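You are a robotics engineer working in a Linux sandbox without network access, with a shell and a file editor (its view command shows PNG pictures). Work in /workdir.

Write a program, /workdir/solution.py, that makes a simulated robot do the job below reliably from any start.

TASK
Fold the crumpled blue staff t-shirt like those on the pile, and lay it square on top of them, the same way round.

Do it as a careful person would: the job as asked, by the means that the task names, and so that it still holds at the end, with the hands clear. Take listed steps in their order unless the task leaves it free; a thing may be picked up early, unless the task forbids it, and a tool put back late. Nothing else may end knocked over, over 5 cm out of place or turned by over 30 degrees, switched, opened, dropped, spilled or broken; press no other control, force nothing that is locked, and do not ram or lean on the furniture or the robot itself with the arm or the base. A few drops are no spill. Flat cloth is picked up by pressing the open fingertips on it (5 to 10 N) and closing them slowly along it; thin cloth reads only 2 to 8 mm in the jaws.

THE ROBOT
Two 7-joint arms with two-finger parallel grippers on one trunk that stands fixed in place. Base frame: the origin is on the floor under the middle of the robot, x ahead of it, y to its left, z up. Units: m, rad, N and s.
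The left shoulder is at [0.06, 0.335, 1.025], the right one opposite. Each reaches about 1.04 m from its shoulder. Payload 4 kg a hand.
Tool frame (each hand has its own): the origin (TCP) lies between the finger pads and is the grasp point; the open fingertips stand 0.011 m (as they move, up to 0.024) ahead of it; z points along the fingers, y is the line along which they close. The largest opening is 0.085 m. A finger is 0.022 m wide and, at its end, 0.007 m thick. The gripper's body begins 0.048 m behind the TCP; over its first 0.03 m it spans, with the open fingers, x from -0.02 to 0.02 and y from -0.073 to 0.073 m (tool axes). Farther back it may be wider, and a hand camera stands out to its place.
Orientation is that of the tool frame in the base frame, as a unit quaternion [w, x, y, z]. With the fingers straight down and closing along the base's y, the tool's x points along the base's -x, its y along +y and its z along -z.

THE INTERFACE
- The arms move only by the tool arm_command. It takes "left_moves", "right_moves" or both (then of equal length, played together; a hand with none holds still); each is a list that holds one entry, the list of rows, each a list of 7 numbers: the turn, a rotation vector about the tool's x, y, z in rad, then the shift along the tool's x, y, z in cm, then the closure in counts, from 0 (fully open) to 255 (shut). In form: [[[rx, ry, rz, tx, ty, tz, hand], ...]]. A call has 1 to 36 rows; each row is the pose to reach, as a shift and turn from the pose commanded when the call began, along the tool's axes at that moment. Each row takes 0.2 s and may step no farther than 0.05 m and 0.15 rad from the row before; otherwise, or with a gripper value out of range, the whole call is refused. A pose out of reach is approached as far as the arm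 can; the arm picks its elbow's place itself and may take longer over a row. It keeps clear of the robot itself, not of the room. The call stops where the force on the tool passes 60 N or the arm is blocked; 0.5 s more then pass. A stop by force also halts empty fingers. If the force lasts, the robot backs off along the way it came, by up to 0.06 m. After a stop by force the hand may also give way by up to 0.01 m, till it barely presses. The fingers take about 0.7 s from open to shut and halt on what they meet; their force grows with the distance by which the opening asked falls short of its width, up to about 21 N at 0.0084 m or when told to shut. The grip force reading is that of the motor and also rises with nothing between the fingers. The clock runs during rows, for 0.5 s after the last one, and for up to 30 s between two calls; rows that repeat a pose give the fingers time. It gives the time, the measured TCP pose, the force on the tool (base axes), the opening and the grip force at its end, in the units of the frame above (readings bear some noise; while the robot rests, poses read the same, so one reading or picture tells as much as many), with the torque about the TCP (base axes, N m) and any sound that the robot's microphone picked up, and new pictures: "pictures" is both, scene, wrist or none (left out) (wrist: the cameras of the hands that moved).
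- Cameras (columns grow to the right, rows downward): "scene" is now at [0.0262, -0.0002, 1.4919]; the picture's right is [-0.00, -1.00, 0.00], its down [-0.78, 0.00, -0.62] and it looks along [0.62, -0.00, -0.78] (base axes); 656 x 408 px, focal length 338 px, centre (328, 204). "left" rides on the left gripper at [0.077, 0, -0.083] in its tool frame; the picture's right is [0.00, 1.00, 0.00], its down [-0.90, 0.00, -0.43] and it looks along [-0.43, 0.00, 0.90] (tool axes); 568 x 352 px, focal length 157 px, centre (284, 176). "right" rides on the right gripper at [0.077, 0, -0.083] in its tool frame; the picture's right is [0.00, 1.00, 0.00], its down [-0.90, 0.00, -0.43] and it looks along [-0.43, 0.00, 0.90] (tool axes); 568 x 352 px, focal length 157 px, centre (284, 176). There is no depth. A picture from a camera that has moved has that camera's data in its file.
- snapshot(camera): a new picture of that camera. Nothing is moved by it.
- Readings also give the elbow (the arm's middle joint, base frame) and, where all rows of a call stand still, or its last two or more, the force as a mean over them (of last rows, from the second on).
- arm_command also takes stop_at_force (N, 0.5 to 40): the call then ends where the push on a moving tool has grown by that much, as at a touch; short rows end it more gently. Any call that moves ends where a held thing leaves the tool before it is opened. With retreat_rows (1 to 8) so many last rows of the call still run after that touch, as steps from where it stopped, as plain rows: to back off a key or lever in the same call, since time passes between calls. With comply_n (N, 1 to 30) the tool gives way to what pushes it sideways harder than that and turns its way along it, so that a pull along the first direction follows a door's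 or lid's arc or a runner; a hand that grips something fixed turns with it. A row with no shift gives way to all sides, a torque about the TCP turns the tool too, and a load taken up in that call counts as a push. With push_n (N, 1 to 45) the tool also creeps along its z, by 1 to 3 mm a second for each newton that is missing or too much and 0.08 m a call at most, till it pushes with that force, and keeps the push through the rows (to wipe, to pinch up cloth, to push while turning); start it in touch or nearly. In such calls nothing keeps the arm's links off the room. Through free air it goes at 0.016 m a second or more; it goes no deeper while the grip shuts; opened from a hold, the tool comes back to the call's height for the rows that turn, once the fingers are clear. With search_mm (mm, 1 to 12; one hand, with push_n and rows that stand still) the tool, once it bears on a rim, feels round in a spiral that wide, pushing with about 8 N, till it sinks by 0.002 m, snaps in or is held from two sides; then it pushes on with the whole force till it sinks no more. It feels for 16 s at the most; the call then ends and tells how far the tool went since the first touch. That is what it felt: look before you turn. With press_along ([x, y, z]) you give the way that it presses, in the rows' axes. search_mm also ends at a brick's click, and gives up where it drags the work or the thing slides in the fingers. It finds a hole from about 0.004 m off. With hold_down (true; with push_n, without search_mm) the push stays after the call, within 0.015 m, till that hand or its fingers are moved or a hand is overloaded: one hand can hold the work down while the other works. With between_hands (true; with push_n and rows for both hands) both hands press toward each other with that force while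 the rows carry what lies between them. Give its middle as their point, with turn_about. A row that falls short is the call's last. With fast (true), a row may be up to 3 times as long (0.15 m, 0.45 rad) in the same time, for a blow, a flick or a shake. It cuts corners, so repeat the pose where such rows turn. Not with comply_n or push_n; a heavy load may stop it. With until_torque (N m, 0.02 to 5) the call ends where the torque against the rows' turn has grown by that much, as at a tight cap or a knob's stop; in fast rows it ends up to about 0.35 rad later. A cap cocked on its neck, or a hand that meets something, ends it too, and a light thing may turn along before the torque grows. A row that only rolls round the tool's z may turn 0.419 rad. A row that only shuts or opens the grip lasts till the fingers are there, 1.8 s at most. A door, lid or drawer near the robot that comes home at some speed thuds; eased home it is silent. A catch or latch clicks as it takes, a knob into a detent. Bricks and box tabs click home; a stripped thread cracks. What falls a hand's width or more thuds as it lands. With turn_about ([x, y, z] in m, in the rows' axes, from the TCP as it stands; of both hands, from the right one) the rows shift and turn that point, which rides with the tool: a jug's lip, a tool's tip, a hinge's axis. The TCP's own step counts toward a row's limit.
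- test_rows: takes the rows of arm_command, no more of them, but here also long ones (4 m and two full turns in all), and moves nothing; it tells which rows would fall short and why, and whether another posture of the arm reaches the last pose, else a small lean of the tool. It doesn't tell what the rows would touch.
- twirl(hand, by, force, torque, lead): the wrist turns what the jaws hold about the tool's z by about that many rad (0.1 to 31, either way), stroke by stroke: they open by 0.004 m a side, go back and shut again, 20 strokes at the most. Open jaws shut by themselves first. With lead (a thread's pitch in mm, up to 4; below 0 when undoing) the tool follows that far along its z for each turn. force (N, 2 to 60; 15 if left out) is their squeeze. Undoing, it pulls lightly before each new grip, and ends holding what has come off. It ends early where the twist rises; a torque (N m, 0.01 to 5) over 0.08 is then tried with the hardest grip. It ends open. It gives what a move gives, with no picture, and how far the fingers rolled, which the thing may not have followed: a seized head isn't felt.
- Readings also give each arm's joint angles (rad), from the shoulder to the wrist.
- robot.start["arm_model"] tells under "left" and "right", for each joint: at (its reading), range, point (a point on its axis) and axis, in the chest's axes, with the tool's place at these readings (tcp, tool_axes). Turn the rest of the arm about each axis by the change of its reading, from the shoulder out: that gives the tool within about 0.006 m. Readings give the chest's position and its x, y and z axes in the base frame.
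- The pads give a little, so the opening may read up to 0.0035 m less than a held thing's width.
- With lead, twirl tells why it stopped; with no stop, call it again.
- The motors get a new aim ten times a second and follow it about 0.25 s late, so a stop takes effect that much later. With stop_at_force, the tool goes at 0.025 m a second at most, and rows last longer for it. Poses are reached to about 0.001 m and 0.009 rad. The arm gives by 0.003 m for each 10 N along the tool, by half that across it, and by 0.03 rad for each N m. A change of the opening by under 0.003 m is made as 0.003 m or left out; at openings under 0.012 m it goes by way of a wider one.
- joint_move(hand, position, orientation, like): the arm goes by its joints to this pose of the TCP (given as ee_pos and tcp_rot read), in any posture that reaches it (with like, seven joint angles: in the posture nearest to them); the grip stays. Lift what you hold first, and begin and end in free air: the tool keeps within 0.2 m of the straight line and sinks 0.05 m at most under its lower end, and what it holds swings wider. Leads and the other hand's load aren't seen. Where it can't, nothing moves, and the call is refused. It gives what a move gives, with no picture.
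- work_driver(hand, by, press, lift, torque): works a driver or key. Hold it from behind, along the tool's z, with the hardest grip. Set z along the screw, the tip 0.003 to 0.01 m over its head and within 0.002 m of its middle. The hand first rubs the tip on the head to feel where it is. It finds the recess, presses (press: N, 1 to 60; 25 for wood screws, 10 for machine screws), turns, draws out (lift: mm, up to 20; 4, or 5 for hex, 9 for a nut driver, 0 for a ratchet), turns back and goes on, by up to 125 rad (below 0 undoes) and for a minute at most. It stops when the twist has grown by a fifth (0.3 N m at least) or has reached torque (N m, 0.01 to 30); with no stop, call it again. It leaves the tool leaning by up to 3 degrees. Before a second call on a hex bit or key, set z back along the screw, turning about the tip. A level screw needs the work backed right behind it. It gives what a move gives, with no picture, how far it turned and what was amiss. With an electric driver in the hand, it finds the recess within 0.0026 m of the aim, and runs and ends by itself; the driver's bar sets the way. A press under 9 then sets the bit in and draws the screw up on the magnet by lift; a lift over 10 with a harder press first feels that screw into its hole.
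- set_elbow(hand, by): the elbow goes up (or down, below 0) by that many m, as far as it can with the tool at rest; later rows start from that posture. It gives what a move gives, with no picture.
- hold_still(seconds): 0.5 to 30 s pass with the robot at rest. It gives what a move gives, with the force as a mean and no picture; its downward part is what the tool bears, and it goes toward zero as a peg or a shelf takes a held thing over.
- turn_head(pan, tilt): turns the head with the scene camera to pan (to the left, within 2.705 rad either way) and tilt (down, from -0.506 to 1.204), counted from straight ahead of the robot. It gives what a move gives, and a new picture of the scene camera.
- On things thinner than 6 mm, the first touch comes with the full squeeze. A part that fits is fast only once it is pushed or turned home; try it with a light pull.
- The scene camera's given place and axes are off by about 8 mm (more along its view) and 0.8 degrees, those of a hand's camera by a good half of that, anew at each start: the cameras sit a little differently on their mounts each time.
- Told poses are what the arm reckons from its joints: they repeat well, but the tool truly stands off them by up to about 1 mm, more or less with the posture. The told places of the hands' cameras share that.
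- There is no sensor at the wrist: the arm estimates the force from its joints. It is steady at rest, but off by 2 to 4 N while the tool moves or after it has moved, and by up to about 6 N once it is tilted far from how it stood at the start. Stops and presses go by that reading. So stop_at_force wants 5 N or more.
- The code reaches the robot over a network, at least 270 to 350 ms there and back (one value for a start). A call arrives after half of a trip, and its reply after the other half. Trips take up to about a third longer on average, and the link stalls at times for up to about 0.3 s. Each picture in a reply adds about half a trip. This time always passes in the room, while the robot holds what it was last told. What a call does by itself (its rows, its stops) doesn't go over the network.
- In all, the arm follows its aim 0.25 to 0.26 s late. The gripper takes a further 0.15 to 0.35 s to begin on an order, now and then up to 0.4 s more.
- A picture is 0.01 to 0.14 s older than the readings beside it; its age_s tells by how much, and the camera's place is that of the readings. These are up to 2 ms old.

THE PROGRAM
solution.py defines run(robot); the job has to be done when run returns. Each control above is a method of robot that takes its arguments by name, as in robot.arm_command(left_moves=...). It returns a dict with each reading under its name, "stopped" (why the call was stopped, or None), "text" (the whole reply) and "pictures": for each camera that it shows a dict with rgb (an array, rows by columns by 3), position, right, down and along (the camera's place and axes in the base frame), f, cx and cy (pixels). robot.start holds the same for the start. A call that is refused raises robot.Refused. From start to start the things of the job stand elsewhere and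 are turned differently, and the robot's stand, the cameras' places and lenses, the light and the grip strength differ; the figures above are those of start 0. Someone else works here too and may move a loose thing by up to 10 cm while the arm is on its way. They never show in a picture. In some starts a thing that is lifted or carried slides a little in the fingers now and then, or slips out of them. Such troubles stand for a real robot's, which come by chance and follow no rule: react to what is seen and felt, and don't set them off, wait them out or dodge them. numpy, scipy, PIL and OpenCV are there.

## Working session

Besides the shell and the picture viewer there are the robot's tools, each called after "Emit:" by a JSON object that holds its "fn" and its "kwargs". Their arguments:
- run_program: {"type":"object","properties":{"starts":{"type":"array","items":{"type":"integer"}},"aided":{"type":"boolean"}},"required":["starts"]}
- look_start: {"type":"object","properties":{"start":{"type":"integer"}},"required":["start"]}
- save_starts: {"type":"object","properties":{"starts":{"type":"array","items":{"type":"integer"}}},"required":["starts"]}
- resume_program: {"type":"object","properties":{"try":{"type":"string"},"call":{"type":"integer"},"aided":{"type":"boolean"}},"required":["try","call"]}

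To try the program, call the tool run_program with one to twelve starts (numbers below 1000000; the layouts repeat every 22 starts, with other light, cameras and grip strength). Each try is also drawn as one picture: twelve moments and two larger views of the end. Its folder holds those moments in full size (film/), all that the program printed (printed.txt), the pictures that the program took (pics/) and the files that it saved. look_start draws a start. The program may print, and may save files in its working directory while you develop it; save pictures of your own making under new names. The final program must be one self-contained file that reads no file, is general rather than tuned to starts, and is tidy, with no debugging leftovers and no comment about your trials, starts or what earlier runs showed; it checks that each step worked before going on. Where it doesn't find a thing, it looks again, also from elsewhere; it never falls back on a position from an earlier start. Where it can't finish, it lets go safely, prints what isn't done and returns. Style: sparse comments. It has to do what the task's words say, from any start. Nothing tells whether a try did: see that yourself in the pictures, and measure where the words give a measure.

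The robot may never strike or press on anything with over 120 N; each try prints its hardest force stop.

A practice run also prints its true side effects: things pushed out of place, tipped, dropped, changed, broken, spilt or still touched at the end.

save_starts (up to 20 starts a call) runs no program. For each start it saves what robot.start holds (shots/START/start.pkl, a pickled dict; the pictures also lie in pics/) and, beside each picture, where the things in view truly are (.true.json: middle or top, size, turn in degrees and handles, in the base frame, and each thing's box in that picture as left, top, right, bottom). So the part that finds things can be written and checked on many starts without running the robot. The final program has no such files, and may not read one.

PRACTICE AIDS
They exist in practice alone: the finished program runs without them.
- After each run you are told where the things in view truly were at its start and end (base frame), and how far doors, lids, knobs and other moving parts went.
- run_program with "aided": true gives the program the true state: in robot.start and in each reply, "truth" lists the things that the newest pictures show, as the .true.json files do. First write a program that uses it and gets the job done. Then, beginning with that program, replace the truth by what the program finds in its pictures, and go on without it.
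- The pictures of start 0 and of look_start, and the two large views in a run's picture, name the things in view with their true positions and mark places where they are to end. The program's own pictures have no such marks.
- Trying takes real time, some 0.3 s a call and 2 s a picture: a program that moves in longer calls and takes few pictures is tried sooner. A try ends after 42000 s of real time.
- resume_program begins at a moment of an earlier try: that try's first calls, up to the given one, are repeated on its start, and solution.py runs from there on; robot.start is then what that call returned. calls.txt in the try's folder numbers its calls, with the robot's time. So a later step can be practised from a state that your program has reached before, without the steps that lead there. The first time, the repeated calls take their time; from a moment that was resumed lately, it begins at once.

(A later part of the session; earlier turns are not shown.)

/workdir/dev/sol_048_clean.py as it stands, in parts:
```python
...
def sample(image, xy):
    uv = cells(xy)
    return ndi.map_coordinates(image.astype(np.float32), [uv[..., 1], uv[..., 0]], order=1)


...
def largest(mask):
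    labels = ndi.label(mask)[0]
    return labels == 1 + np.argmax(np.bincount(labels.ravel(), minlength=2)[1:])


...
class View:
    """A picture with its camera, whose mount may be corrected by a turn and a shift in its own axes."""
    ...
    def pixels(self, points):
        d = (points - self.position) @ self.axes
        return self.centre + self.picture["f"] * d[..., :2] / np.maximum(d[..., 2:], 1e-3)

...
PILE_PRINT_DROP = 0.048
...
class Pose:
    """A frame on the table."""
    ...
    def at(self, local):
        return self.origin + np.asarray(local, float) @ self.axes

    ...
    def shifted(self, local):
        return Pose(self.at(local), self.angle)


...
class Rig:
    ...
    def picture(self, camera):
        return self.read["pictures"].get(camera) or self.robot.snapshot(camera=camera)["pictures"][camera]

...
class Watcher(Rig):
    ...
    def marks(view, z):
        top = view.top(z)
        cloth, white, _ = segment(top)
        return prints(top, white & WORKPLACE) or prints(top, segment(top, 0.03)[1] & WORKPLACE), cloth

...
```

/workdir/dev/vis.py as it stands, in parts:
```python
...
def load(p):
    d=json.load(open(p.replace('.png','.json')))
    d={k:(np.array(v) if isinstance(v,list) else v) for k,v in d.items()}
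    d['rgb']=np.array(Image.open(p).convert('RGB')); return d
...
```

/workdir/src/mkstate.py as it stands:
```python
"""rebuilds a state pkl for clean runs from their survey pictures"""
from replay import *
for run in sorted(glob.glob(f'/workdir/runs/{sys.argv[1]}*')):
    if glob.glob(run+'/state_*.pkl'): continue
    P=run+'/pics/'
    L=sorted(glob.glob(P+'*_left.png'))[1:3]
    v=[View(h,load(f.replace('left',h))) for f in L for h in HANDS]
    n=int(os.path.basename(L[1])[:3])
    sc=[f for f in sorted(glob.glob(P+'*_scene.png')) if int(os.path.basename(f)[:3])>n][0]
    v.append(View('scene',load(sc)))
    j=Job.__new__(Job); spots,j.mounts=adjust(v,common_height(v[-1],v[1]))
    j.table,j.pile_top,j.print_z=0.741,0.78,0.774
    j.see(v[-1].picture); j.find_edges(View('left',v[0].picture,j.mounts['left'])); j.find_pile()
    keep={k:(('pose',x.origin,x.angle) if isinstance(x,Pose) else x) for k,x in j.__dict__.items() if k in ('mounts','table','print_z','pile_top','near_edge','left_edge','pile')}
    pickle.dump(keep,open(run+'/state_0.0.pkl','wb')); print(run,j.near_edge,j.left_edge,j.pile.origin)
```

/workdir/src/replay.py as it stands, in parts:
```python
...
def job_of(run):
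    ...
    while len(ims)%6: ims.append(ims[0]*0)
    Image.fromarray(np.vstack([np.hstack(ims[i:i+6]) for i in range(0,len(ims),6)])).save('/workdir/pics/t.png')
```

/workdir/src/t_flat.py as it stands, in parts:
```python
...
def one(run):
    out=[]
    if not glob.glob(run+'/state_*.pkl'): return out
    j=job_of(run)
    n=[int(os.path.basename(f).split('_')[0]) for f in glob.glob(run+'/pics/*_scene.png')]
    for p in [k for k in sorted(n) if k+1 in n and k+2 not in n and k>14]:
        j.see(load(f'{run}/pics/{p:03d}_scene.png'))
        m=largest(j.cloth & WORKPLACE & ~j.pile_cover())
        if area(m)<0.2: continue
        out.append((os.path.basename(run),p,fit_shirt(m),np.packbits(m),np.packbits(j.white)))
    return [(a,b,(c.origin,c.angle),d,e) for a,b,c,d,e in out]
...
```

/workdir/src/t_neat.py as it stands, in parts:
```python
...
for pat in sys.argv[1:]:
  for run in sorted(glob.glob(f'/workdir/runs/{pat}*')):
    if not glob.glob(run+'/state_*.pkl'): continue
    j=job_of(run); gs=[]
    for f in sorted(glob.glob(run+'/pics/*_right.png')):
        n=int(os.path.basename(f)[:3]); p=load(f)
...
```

```bash
cd /workdir/src; cat > t_end.py <<'E'
"""outline of the finished shirt against the pile, both from the last look in the middle of the table"""
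from replay import *
ims=[]
G=np.stack(np.meshgrid(np.arange(0.22,-0.22,-0.001),np.arange(0.18,-0.18,-0.001),indexing='ij'),-1)
for pat in sys.argv[1:]:
  for run in sorted(glob.glob(f'/workdir/runs/{pat}*')):
    j=job_of(run); f=sorted(glob.glob(run+'/pics/*_right.png'))[-5]; n=int(os.path.basename(f)[:3])
    pile=None
    for s in sorted(glob.glob(run+'/pics/*_scene.png'))[::-1]:
        if int(os.path.basename(s)[:3])>n: continue
        v=View('scene',load(s),j.mounts['scene']); ms,_=j.marks(v,j.print_z)
        if len(ms)==2 and abs(min(m.origin[1] for m in ms)+0.19)<0.03:
            pile=min(ms,key=lambda m:m.origin[1]).shifted([PILE_PRINT_DROP,0]); break
    z=j.pile_top+0.012; v=View('right',load(f),j.mounts['right']); marks,cloth=j.marks(v,z)
    uv=v.pixels(np.dstack([pile.at(G),np.full(G.shape[:2],z)])).astype(np.float32)
    im=cv2.remap(v.picture['rgb'],uv[...,0],uv[...,1],cv2.INTER_CUBIC)
    im=np.ascontiguousarray((255*(im*0.68/np.median(im[100:340,80:280,2]))**1.3).clip(0,255).astype(np.uint8))
    m=largest(sample(cloth,pile.at(G))>0.5); q=G[m]
    print(os.path.basename(run),'pile',pile.origin.round(3),'len %.3f wid %.3f'%(np.ptp(q[:,0]),np.ptp(q[:,1])),'edges beyond pile (far,near,left,right) mm',(1000*np.array([q[:,0].max()-0.18,-q[:,0].min()-0.18,q[:,1].max()-0.14,-q[:,1].min()-0.14])).round())
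    cv2.rectangle(im,(40,40),(320,400),(255,255,0),1); cv2.putText(im,os.path.basename(run),(2,12),0,0.45,(255,0,0),1); ims.append(im)
n=int(os.environ.get('N',4))
while len(ims)%n: ims.append(ims[0]*0)
Image.fromarray(np.vstack([np.hstack(ims[i:i+n]) for i in range(0,len(ims),n)])).save('/workdir/pics/t.png')
E
python3 t_end.py 048
```

```text
048_start121 pile [ 0.703 -0.188] len 0.374 wid 0.295 edges beyond pile (far,near,left,right) mm [ 2. 12.  5. 10.]
048_start144 pile [ 0.703 -0.187] len 0.359 wid 0.296 edges beyond pile (far,near,left,right) mm [-13.  12.   9.   7.]
048_start73 pile [ 0.706 -0.193] len 0.377 wid 0.312 edges beyond pile (far,near,left,right) mm [-5. 22. 20. 12.]
048_start97 pile [ 0.703 -0.186] len 0.375 wid 0.298 edges beyond pile (far,near,left,right) mm [-5. 20. 12.  6.]
```

View /workdir/pics/t.png

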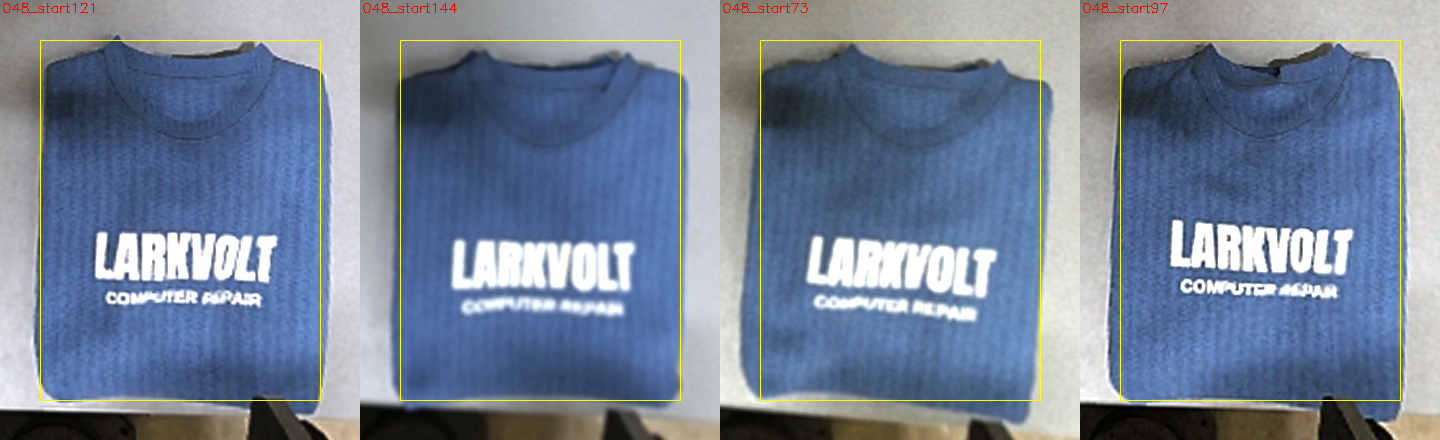

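```bash
cd /workdir/src; cat > t_end2.py <<'E'
"""bare pile at the start and finished pile at the end, in base axes"""
from replay import *
ims=[]
G=np.stack(np.meshgrid(np.arange(0.22,-0.22,-0.001),np.arange(0.18,-0.18,-0.001),indexing='ij'),-1)
rows=[[],[]]
for pat in sys.argv[1:]:
  for run in sorted(glob.glob(f'/workdir/runs/{pat}*')):
    j=job_of(run); fs=sorted(glob.glob(run+'/pics/*_right.png'))
    pile=Pose((0.71,min((-0.504,-0.404,-0.554),key=lambda y:abs(y-j.pile.origin[1]))),0)
    for r,(f,z) in zip(rows,((fs[1],0.776),(fs[-1],0.797))):
        v=View('right',load(f),j.mounts['right']); marks,cloth=j.marks(v,z)
        uv=v.pixels(np.dstack([pile.at(G),np.full(G.shape[:2],z)])).astype(np.float32)
        im=cv2.remap(v.picture['rgb'],uv[...,0],uv[...,1],cv2.INTER_CUBIC)
        im=np.ascontiguousarray((255*(im*0.68/np.median(im[100:340,80:280,2]))**1.3).clip(0,255).astype(np.uint8))
        m=largest(sample(cloth,pile.at(G))>0.5); q=G[m]; rect=cv2.minAreaRect(q.astype(np.float32))
        print(os.path.basename(run),v.position.round(2),'x %.3f %.3f y %.3f %.3f'%(q[:,0].min(),q[:,0].max(),q[:,1].min(),q[:,1].max()),np.round(rect[0],3),np.round(sorted(rect[1]),3))
        cv2.rectangle(im,(37,34),(323,406),(255,255,0),1); cv2.putText(im,os.path.basename(run),(2,12),0,0.45,(255,0,0),1); r.append(im)
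Image.fromarray(np.vstack([np.hstack(r) for r in rows])).save('/workdir/pics/t.png')
E
python3 t_end2.py 048
```

```text
048_start121 [ 0.58 -0.42  1.14] x -0.183 0.163 y -0.137 0.137 [-0.01  0.  ] [0.274 0.346]
048_start121 [ 0.66 -0.51  1.2 ] x -0.191 0.175 y -0.139 0.150 [-0.008  0.002] [0.288 0.359]
048_start144 [ 0.58 -0.42  1.14] x -0.181 0.163 y -0.137 0.140 [-0.01   0.001] [0.274 0.345]
048_start144 [ 0.66 -0.5   1.2 ] x -0.186 0.161 y -0.147 0.140 [-0.013 -0.004] [0.287 0.347]
048_start73 [ 0.59 -0.42  1.14] x -0.181 0.168 y -0.142 0.140 [-0.008 -0.001] [0.278 0.349]
048_start73 [ 0.66 -0.5   1.19] x -0.186 0.171 y -0.142 0.150 [-0.006  0.003] [0.292 0.352]
048_start97 [ 0.58 -0.42  1.14] x -0.181 0.163 y -0.137 0.137 [-0.01   0.001] [0.272 0.345]
048_start97 [ 0.66 -0.5   1.2 ] x -0.196 0.168 y -0.134 0.160 [-0.01   0.008] [0.293 0.363]
```

View /workdir/pics/t.png

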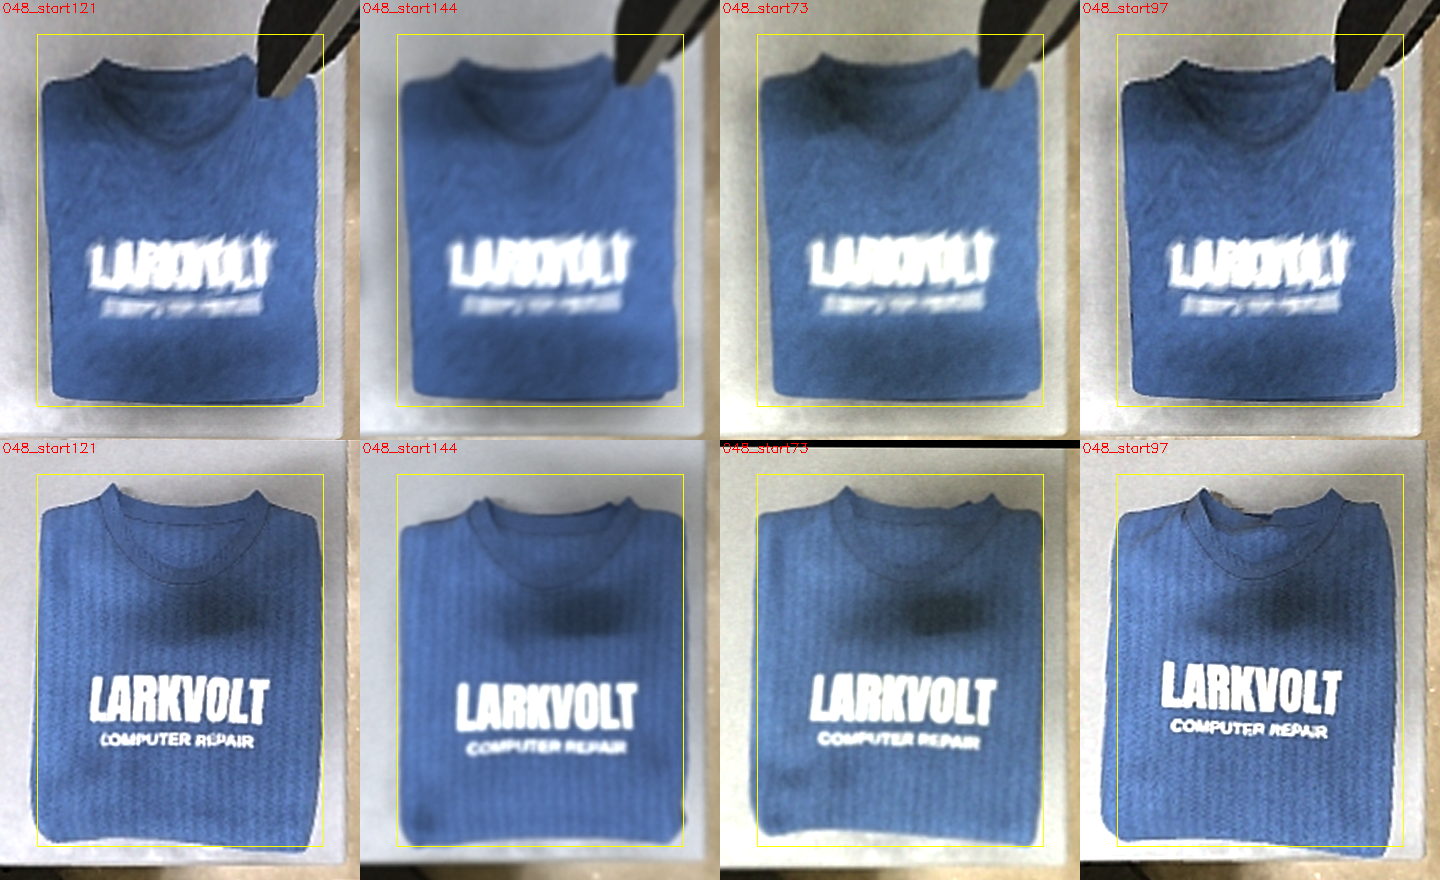

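Emit:
{"fn": "run_program", "kwargs": {"starts": [169,192,208,224,245,262]}}

```text
start 169: the program ran to its end; ended at 345 s after 96 calls; force stops 0; side effects: none; picture: runs/049_start169/film.png
truly, at the start (base frame, m): blue staff t-shirt middle [0.659, 0.051, 0.761], its own corners (two of the hem, then the upper outer ends) [[0.586, -0.06, 0.742], [0.594, -0.092, 0.742], [0.527, 0.138, 0.742], [0.594, 0.271, 0.747]], the middle of its top edge [0.732, 0.223, 0.745], 27% lying open
truly, at the end (base frame, m): blue staff t-shirt middle [0.683, -0.504, 0.791], its own corners (two of the hem, then the upper outer ends) [[0.788, -0.459, 0.785], [0.778, -0.553, 0.795], [0.738, -0.469, 0.78], [0.75, -0.535, 0.787]], the middle of its top edge [0.879, -0.526, 0.781], 31% lying open
Done: the shirt lies folded on the pile.

start 192: the program ran to its end; ended at 471 s after 131 calls; force stops 0; side effects: none; picture: runs/049_start192/film.png
truly, at the start (base frame, m): blue staff t-shirt middle [0.682, 0.027, 0.761], its own corners (two of the hem, then the upper outer ends) [[0.602, -0.078, 0.742], [0.607, -0.111, 0.742], [0.557, 0.124, 0.742], [0.634, 0.251, 0.747]], the middle of its top edge [0.768, 0.193, 0.745], 27% lying open; folded blue t-shirt middle [0.71, -0.504, 0.769], turned -89.0 degrees
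truly, at the end (base frame, m): blue staff t-shirt middle [0.706, -0.491, 0.789], its own corners (two of the hem, then the upper outer ends) [[0.841, -0.449, 0.782], [0.84, -0.535, 0.781], [0.748, -0.456, 0.78], [0.766, -0.529, 0.785]], the middle of its top edge [0.886, -0.492, 0.781], 30% lying open
Done: the shirt lies folded on the pile.

start 208: the program ran to its end; ended at 484 s after 135 calls; force stops 0; side effects: none; picture: runs/049_start208/film.png
truly, at the start (base frame, m): blue staff t-shirt middle [0.67, 0.052, 0.761], its own corners (two of the hem, then the upper outer ends) [[0.589, -0.052, 0.742], [0.594, -0.086, 0.742], [0.546, 0.15, 0.742], [0.624, 0.276, 0.747]], the middle of its top edge [0.757, 0.217, 0.745], 27% lying open
truly, at the end (base frame, m): blue staff t-shirt middle [0.684, -0.503, 0.79], its own corners (two of the hem, then the upper outer ends) [[0.825, -0.465, 0.781], [0.818, -0.539, 0.781], [0.721, -0.462, 0.78], [0.727, -0.539, 0.787]], the middle of its top edge [0.865, -0.51, 0.781], 30% lying open; folded blue t-shirt middle [0.711, -0.501, 0.769], turned -92.0 degrees
Done: the shirt lies folded on the pile.

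start 224: the program ran to its end; ended at 396 s after 116 calls; force stops 0; side effects: none; picture: runs/049_start224/film.png
truly, at the start (base frame, m): blue staff t-shirt middle [0.617, 0.06, 0.761], its own corners (two of the hem, then the upper outer ends) [[0.527, -0.037, 0.742], [0.53, -0.071, 0.742], [0.501, 0.168, 0.742], [0.589, 0.287, 0.747]], the middle of its top edge [0.718, 0.218, 0.745], 27% lying open; folded blue t-shirt middle [0.71, -0.504, 0.769], turned -89.0 degrees
truly, at the end (base frame, m): blue staff t-shirt middle [0.691, -0.506, 0.79], its own corners (two of the hem, then the upper outer ends) [[0.81, -0.469, 0.781], [0.827, -0.557, 0.792], [0.737, -0.457, 0.78], [0.758, -0.528, 0.784]], the middle of its top edge [0.876, -0.505, 0.781], 30% lying open
Done: the shirt lies folded on the pile.

start 245: the program ran to its end; ended at 1126 s after 310 calls; force stops 0; side effects: none; picture: runs/049_start245/film.png
truly, at the start (base frame, m): blue staff t-shirt middle [0.641, 0.042, 0.761], its own corners (two of the hem, then the upper outer ends) [[0.547, -0.051, 0.742], [0.547, -0.084, 0.742], [0.531, 0.155, 0.742], [0.624, 0.27, 0.747]], the middle of its top edge [0.749, 0.195, 0.745], 27% lying open; folded blue t-shirt middle [0.71, -0.504, 0.769], turned -89.0 degrees; folded blue t-shirt middle [0.716, -0.512, 0.749], turned -91.0 degrees
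truly, at the end (base frame, m): blue staff t-shirt middle [0.689, -0.513, 0.789], its own corners (two of the hem, then the upper outer ends) [[0.836, -0.455, 0.781], [0.798, -0.543, 0.783], [0.746, -0.468, 0.78], [0.719, -0.517, 0.784]], the middle of its top edge [0.874, -0.514, 0.782], 31% lying open
Attempt 1 failed: the shirt has wrinkles, 0.030 m high
Attempt 2 failed: the shirt would not lie flat
Done: the shirt lies folded on the pile.

start 262: the program ran to its end; ended at 408 s after 123 calls; force stops 0; side effects: none; picture: runs/049_start262/film.png
truly, at the start (base frame, m): blue staff t-shirt middle [0.669, 0.01, 0.761], its own corners (two of the hem, then the upper outer ends) [[0.571, -0.079, 0.742], [0.571, -0.113, 0.742], [0.563, 0.127, 0.742], [0.661, 0.239, 0.747]], the middle of its top edge [0.783, 0.159, 0.745], 27% lying open
truly, at the end (base frame, m): blue staff t-shirt middle [0.673, -0.565, 0.791], its own corners (two of the hem, then the upper outer ends) [[0.691, -0.481, 0.785], [0.795, -0.558, 0.781], [0.7, -0.518, 0.787], [0.748, -0.565, 0.794]], the middle of its top edge [0.867, -0.572, 0.781], 30% lying open; folded blue t-shirt middle [0.712, -0.551, 0.769], turned -92.0 degrees; folded blue t-shirt middle [0.717, -0.559, 0.749], turned -94.0 degrees
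Done: the shirt lies folded on the pile.
```

```bash
cd /workdir/src; python3 mkstate.py 049; python3 t_neat.py 049; python3 t_end2.py 049; cp ../pics/t.png ../pics/t2.png; F=1.6 N=3 python3 t_fin.py 049
```

```text
/workdir/runs/049_start169 0.48500000000000004 0.5050000000000001 [ 0.709 -0.503]
/workdir/runs/049_start192 0.48000000000000004 0.5050000000000001 [ 0.711 -0.505]
/workdir/runs/049_start208 0.48500000000000004 0.5075000000000001 [ 0.71  -0.505]
/workdir/runs/049_start224 0.48000000000000004 0.5075000000000001 [ 0.712 -0.506]
/workdir/runs/049_start245 0.48250000000000004 0.5050000000000001 [ 0.711 -0.505]
/workdir/runs/049_start262 0.48250000000000004 0.44999999999999996 [ 0.708 -0.551]
049_start169 93 2 p98 0.030 neck 0.002 [0.005 0.006 0.011] ok
049_start169 104 1 p98 0.026 neck 0.000 [0.005 0.005 0.012] ok
049_start192 127 2 p98 0.028 neck 0.006 [0.004 0.004 0.003] ok
049_start192 141 3 p98 0.028 neck 0.005 [0.004 0.006 0.004] ok
049_start208 120 7 p98 0.030 neck 0.009 [0.004 0.004 0.005] ok
049_start208 144 2 p98 0.024 neck 0.013 [0.004 0.005 0.006] ok
049_start224 92 12 p98 0.038 neck 0.010 [0.017 0.008 0.004] the shirt has wrinkles, 0.038 m high
049_start224 126 4 p98 0.026 neck 0.011 [0.013 0.005 0.003] ok
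049_start245 297 7 p98 0.032 neck 0.005 [0.003 0.004 0.004] ok
049_start245 322 1 p98 0.026 neck 0.006 [0.003 0.006 0.005] ok
049_start262 93 18 p98 0.046 neck 0.003 [0.004 0.01  0.005] the shirt has wrinkles, 0.046 m high
049_start262 127 8 p98 0.034 neck 0.002 [0.002 0.006 0.004] ok
049_start262 135 7 p98 0.032 neck 0.002 [0.002 0.007 0.004] ok
049_start169 [ 0.58 -0.42  1.14] x -0.181 0.161 y -0.134 0.137 [-0.011  0.002] [0.27  0.342]
049_start169 [ 0.66 -0.5   1.2 ] x -0.198 0.178 y -0.142 0.157 [-0.009  0.005] [0.295 0.368]
049_start192 [ 0.59 -0.42  1.14] x -0.181 0.166 y -0.139 0.140 [-0.008  0.001] [0.277 0.348]
049_start192 [ 0.66 -0.5   1.2 ] x -0.168 0.183 y -0.134 0.160 [0.007 0.013] [0.292 0.351]
049_start208 [ 0.58 -0.42  1.14] x -0.181 0.166 y -0.139 0.137 [-0.008 -0.001] [0.275 0.347]
049_start208 [ 0.66 -0.5   1.2 ] x -0.186 0.171 y -0.144 0.160 [-0.011  0.002] [0.3   0.358]
049_start224 [ 0.58 -0.43  1.14] x -0.181 0.163 y -0.139 0.140 [-0.01   0.001] [0.277 0.345]
049_start224 [ 0.66 -0.49  1.2 ] x -0.186 0.176 y -0.142 0.150 [-0.006  0.003] [0.291 0.363]
049_start245 [ 0.58 -0.42  1.14] x -0.181 0.166 y -0.137 0.140 [-0.008  0.002] [0.277 0.347]
049_start245 [ 0.66 -0.5   1.2 ] x -0.193 0.176 y -0.152 0.145 [-0.008 -0.004] [0.3   0.365]
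049_start262 [ 0.58 -0.42  1.14] x -0.181 0.156 y -0.134 0.140 [-0.012  0.003] [0.272 0.339]
049_start262 [ 0.66 -0.55  1.2 ] x -0.198 0.168 y -0.144 0.147 [-0.015  0.002] [0.291 0.366]
```

View /workdir/pics/t.png

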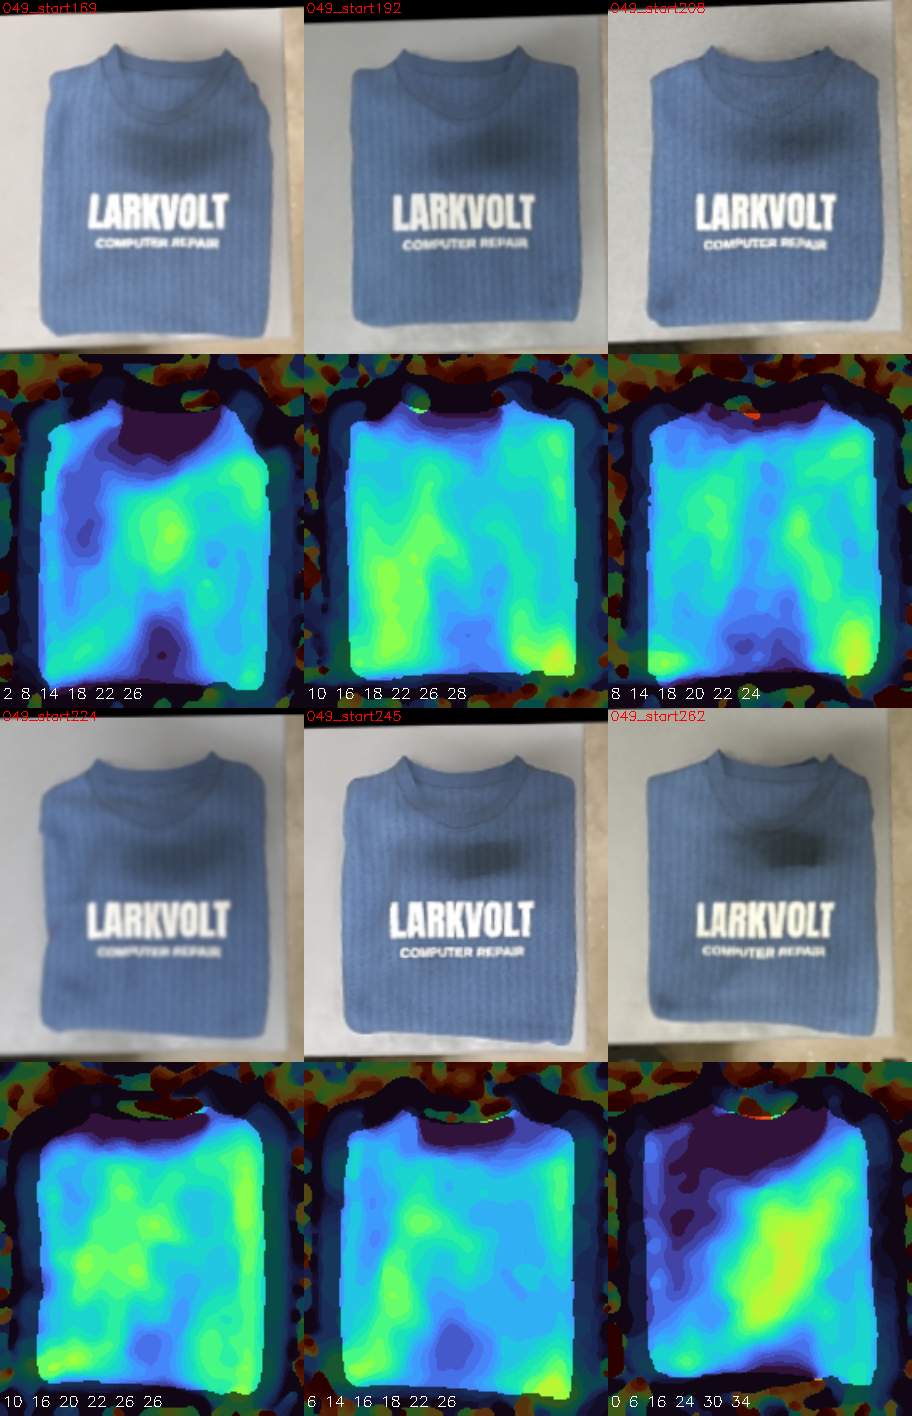

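```bash
cd /workdir/src; cat replay.py looksof.py t_pics.py; python3 looksof.py 049_start245 0 290
```

```text
"""replay.py run:pic,pic ... : what the spreading step decides on saved pictures"""
import sys,glob,os,pickle; sys.path.insert(0,'/workdir/dev')
from vis import load, Image
src=''.join(open(f'/workdir/src/{f}.py').read() for f in ('p0_head','p1_view','p2_shapes','p3_rig','p4_job'))
exec(src)
np.set_printoptions(suppress=True,precision=3,linewidth=200)
def job_of(run):
    j=Job.__new__(Job)
    fs=sorted(glob.glob(run+'/**/state_*.pkl',recursive=True),key=lambda f:float(f.split('state_')[-1][:-4]))
    if fs:
        for k,v in pickle.load(open(fs[0],'rb')).items():
            setattr(j,k,Pose(*v[1:]) if isinstance(v,tuple) and len(v)==3 and isinstance(v[0],str) else v)
    else:
        s=int(run.split('start')[-1]); j.mounts=pickle.load(open('/workdir/src/cal.pkl','rb'))[s][1]
        j.table,j.print_z,j.pile_top,j.near_edge,j.left_edge=0.74,0.775,0.779,0.48,0.508; j.pile=Pose((0.71,-0.504),0.02)
    j.tried=[]; return j
if __name__=='__main__':
    ims=[]
    for a in sys.argv[1:]:
        r,ps=a.split(':'); run=glob.glob(f'/workdir/runs/{r}*')[0]; j=job_of(run)
        for p in ps.split(','):
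            j.see(load(f'{run}/pics/{int(p):03d}_scene.png')); m=j.shirt(); pose=fit_shirt(m); e=Edge(m); model=rim(SHIRT); ok=e.matches(model,pose,0.016)
            side=j.side_spots(pose,m) if area(m)>0.2 else None
            try: hold=side or j.corner_spots(m)
            except Mishap: hold=({},{})
            flat=j.lying_flat(pose,m)
            if flat and j.cross_spots(flat): hold=j.cross_spots(flat); pose=flat; ok=e.matches(model,pose,0.016)
            txt=f"{r} {p} fit={ok.mean():.2f} A={area(m):.2f} w={1e4*area(j.white&m):.0f} {'FLAT' if flat else ''} {'side' if side else 'corner'}"
            print(txt,pose.origin,round(np.degrees(pose.angle)),hold[0])
            im=j.top.clip(0,255).astype(np.uint8); C=lambda q:tuple(np.round(cells(q)).astype(int).tolist())
            for q,k in zip(pose.at(model[0]),ok): cv2.circle(im,C(q),0,(0,255,0) if k else (255,0,0),-1)
            for h,q in hold[0].items(): cv2.circle(im,C(q),4,(255,255,0) if h=='left' else (255,0,255),2)
            im=np.ascontiguousarray(im[65:400,230:660][::-1,::-1]); cv2.putText(im,txt[9:],(3,16),0,0.58,(255,255,0),1); ims.append(im)
    ims=[cv2.resize(i,None,fx=0.72,fy=0.72,interpolation=cv2.INTER_AREA) for i in ims]
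    while len(ims)%6: ims.append(ims[0]*0)
    Image.fromarray(np.vstack([np.hstack(ims[i:i+6]) for i in range(0,len(ims),6)])).save('/workdir/pics/t.png')
"""numbers of the clear scene pictures that are followed by a hover picture"""
import sys,glob,os
run=glob.glob(f'/workdir/runs/{sys.argv[1]}*')[0]
n=[int(os.path.basename(f).split('_')[0]) for f in glob.glob(run+'/pics/*_scene.png')]
print(','.join(str(k) for k in sorted(n) if k+1 in n and k+2 not in n and int(sys.argv[2])<=k<=int(sys.argv[3])))
from replay import *
ims=[]
for a in sys.argv[1:]:
    r,ps=a.split(':'); run=glob.glob(f'/workdir/runs/{r}')[0]; j=job_of(run)
    for p in ps.split(','):
        f=glob.glob(f'{run}/pics/{int(p):03d}_*.png')[0]; h=f[:-4].split('_')[-1]; v=View(h,load(f),j.mounts[h])
        top=v.top(0.79); cl=largest(segment(top)[0]&WORKPLACE&(MAP[...,1]<0.02)); cy=round(np.median(MAP[cl][:,1])*10)/10
        g=np.stack(np.meshgrid(np.arange(0.95,0.45,-0.0012),cy+np.arange(0.22,-0.22,-0.0012),indexing='ij'),-1)
        im=np.dstack([sample(top[...,c],g) for c in range(3)]); im=np.ascontiguousarray((im*150/np.median(im[150:300,120:240,2])).clip(0,255).astype(np.uint8))
        for x in np.arange(0.5,0.95,0.05):
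            for y in np.arange(-0.2,0.21,0.05): cv2.circle(im,(int((0.22-y)/0.0012),int((0.95-x)/0.0012)),2 if abs(y)<1e-6 else 1,(255,0,0),-1)
        cv2.putText(im,f'{r[4:]} {p} {h} y={cy}',(2,14),0,0.5,(255,0,0),1); ims.append(im)
c=int(os.environ.get('N',5))
while len(ims)%c: ims.append(ims[0]*0)
Image.fromarray(np.vstack([np.hstack(ims[i:i+c]) for i in range(0,len(ims),c)])).save('/workdir/pics/t.png')
12,23,34,47,60,70,75,92,110,121,130,146,155,165,176,186,194,202,210,218,228,236,244,255
```

```bash
cd /workdir/src; python3 replay.py 049_start245:12,23,34,60,70,75,92,110,121,130,146,155,165,176,186,194,202,210,218,228,236,244
```

```text
049_start245 12 fit=0.19 A=0.10 w=0  corner [0.724 0.293] 100 {'left': array([0.623, 0.246]), 'right': array([ 0.568, -0.074])}
049_start245 23 fit=0.57 A=0.31 w=0  side [0.841 0.443] 90 {'left': array([0.605, 0.302]), 'right': array([ 0.633, -0.218])}
049_start245 34 fit=0.73 A=0.31 w=86 FLAT side [0.719 0.403] 92 {'left': array([0.928, 0.066]), 'right': array([0.515, 0.049])}
049_start245 60 fit=0.28 A=0.17 w=90  corner [0.693 0.379] 88 {'left': array([0.881, 0.047])}
049_start245 70 fit=0.23 A=0.10 w=115  corner [ 0.489 -0.291] -119 {'left': array([ 0.859, -0.068]), 'right': array([ 0.555, -0.072])}
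049_start245 75 fit=0.16 A=0.07 w=69  corner [0.335 0.304] 145 {'left': array([0.706, 0.404]), 'right': array([0.653, 0.105])}
049_start245 92 fit=0.19 A=0.09 w=0  corner [0.311 0.39 ] 138 {'left': array([0.794, 0.028]), 'right': array([ 0.657, -0.203])}
049_start245 110 fit=0.20 A=0.16 w=0  corner [ 1.075 -0.034] -15 {'left': array([0.628, 0.31 ]), 'right': array([0.521, 0.045])}
049_start245 121 fit=0.23 A=0.20 w=0  corner [0.5  0.01] -176 {'left': array([0.677, 0.215])}
049_start245 130 fit=0.17 A=0.07 w=0  corner [0.571 0.331] 164 {'left': array([0.661, 0.435]), 'right': array([0.574, 0.123])}
049_start245 146 fit=0.19 A=0.10 w=49  corner [0.876 0.377] 82 {'left': array([0.598, 0.285]), 'right': array([ 0.621, -0.212])}
049_start245 155 fit=0.41 A=0.21 w=0  side [0.815 0.347] 130 {'left': array([0.708, 0.123]), 'right': array([ 0.98 , -0.142])}
049_start245 165 fit=0.31 A=0.21 w=81  corner [0.758 0.344] 90 {'left': array([0.969, 0.26 ]), 'right': array([ 0.861, -0.271])}
049_start245 176 fit=0.40 A=0.27 w=82  side [0.817 0.39 ] 99 {'left': array([0.588, 0.235]), 'right': array([ 0.655, -0.185])}
049_start245 186 fit=0.41 A=0.28 w=0  side [0.735 0.397] 99 {'left': array([0.505, 0.238]), 'right': array([ 0.583, -0.208])}
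049_start245 194 fit=0.48 A=0.29 w=87  side [0.736 0.399] 101 {'left': array([0.51 , 0.228]), 'right': array([ 0.58 , -0.198])}
049_start245 202 fit=0.42 A=0.29 w=0  side [0.725 0.381] 96 {'left': array([0.518, 0.245]), 'right': array([ 0.608, -0.24 ])}
049_start245 210 fit=0.49 A=0.29 w=82  side [0.75  0.421] 94 {'left': array([0.505, 0.278]), 'right': array([ 0.525, -0.182])}
049_start245 218 fit=0.51 A=0.30 w=0  side [0.726 0.407] 99 {'left': array([0.52 , 0.262]), 'right': array([ 0.608, -0.235])}
049_start245 228 fit=0.53 A=0.30 w=84 FLAT side [0.76 0.41] 92 {'left': array([0.959, 0.073]), 'right': array([0.556, 0.057])}
049_start245 236 fit=0.78 A=0.32 w=0  side [0.757 0.433] 91 {'left': array([0.505, 0.295]), 'right': array([ 0.557, -0.228])}
049_start245 244 fit=0.65 A=0.32 w=86 FLAT side [0.779 0.416] 87 {'left': array([0.956, 0.061]), 'right': array([0.543, 0.083])}
```

View /workdir/pics/t.png

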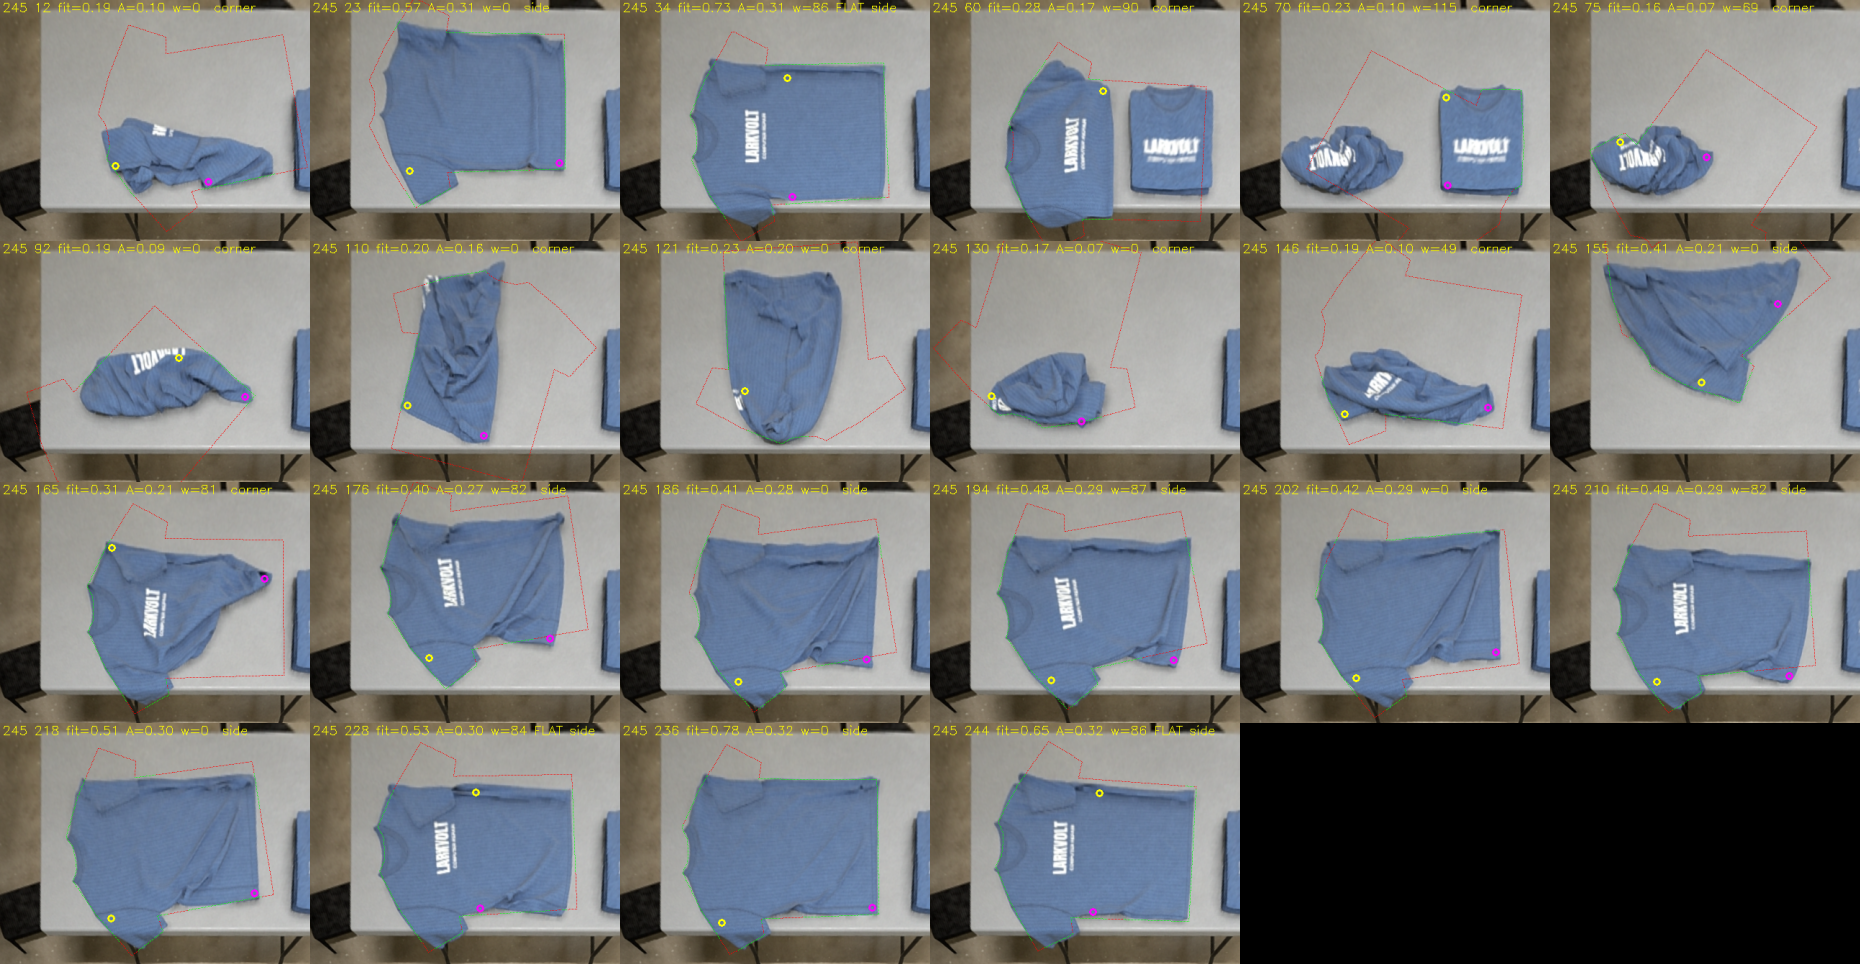

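```bash
cd /workdir/runs; ls 049_start262; sed -n 55,85p 049_start262/calls.txt | cut -c1-260; ls -d 0[34]*| tr '\n' ' '; cat ../src/extra.py; cat ../src/mkstate.py
```

```text
calls.txt
film
film.png
pics
printed.txt
solution.py
state_0.0.pkl
55 217.4 s arm_command
56 219.3 s arm_command
57 225.7 s arm_command
58 228.2 s arm_command
59 239.5 s arm_command
60 243.5 s arm_command
61 248.0 s arm_command
62 249.5 s arm_command
63 256.4 s arm_command
64 259.6 s joint_move
65 260.0 s snapshot
66 263.7 s arm_command
67 268.6 s arm_command
68 270.4 s arm_command
69 280.6 s arm_command
70 283.5 s arm_command
71 286.6 s arm_command
72 288.2 s arm_command
73 294.3 s arm_command
74 298.8 s arm_command
75 300.6 s arm_command
76 303.2 s arm_command
77 305.2 s arm_command
78 307.9 s arm_command
79 310.2 s arm_command
80 311.6 s arm_command
81 313.3 s arm_command
82 315.6 s arm_command
83 316.8 s arm_command
84 318.6 s arm_command
85 320.9 s arm_command
030_start0 031_start6 032_start6 033_start6 034_start6 035_start6 036_start1 036_start3 036_start7 036_start9 037_start22 037_start24 037_start27 037_start28 037_start30 037_start35 038_start11 038_start12 038_start14 038_start15 038_start16 038_start17 039_start11 040_start11 041_start11 042_start44 042_start48 042_start50 042_start52 042_start54 042_start61 044_start50 044_start54 044_start72 045_start50 045_start54 045_start72 045_start94 046_start116 046_start40 046_start41 046_start74 046_start79 046_start80 047_start20 047_start21 047_start23 047_start47 048_start121 048_start144 048_start73 048_start97 049_start169 049_start192 049_start208 049_start224 049_start245 049_start262 
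def run(robot):
    global DEV_PICS
    DEV_PICS = False
    job = Job(robot)
    job.survey()
    job.look()
    if abs(robot.start['left_joint angles'][0]) > 2 or robot.start['left_joint angles'][6] < 0: return
    up = 0.07
    job.table += up; job.pile_top += up
    job.pile = Pose((0.705, -0.184), 0)
    job.holds = lambda h: True
    job.gap = lambda h: 0.008
    job.differs = lambda p: False
    job.press = lambda hands, closure, push, rows=2: job.move({h: [dict(grip=closure)] for h in hands})
    job.check_smooth = lambda *a: None
    job.check_pile = lambda: None
    job.stretch = lambda m: None
    job.fold_drop = 0.135
    for q1, q3, q5 in ((-0.7, -0.1, 0.05), (-1.0, -0.5, 0.25), (-1.2, -0.9, 0.45)):
        print('=========', q3)
        PARKED_JOINTS[[0, 2, 4]] = q1, q3, q5
        def reset():
            for h in HANDS: job.unwind(h)
        reset(); print('-- C-')
        job.fold_across(Pose([0.742, -0.18], np.radians(-92)))
        reset(); print('-- C+')
        job.fold_across(Pose([0.742, 0.428], np.radians(89)))
        reset(); print('-- S')
        job.measure_fold = lambda: Pose((0.65, 0.144), PI / 2)
        job.turn_collar_away()
        reset(); print('-- A')
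        job.measure_fold = lambda: Pose((0.65, 0.222), 0.02)
        job.lay_on_pile()
        reset(); print('-- B')
        job.mark = lambda *a: (Pose((0.655, -0.23), -0.02), None)
        job.fold_left_side()
"""rebuilds a state pkl for clean runs from their survey pictures"""
from replay import *
for run in sorted(glob.glob(f'/workdir/runs/{sys.argv[1]}*')):
    if glob.glob(run+'/state_*.pkl'): continue
    P=run+'/pics/'
    L=sorted(glob.glob(P+'*_left.png'))[1:3]
    v=[View(h,load(f.replace('left',h))) for f in L for h in HANDS]
    n=int(os.path.basename(L[1])[:3])
    sc=[f for f in sorted(glob.glob(P+'*_scene.png')) if int(os.path.basename(f)[:3])>n][0]
    v.append(View('scene',load(sc)))
    j=Job.__new__(Job); spots,j.mounts=adjust(v,common_height(v[-1],v[1]))
    j.table,j.pile_top,j.print_z=0.741,0.78,0.774
    j.see(v[-1].picture); j.find_edges(View('left',v[0].picture,j.mounts['left'])); j.find_pile()
    keep={k:(('pose',x.origin,x.angle) if isinstance(x,Pose) else x) for k,x in j.__dict__.items() if k in ('mounts','table','print_z','pile_top','near_edge','left_edge','pile')}
    pickle.dump(keep,open(run+'/state_0.0.pkl','wb')); print(run,j.near_edge,j.left_edge,j.pile.origin)
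```

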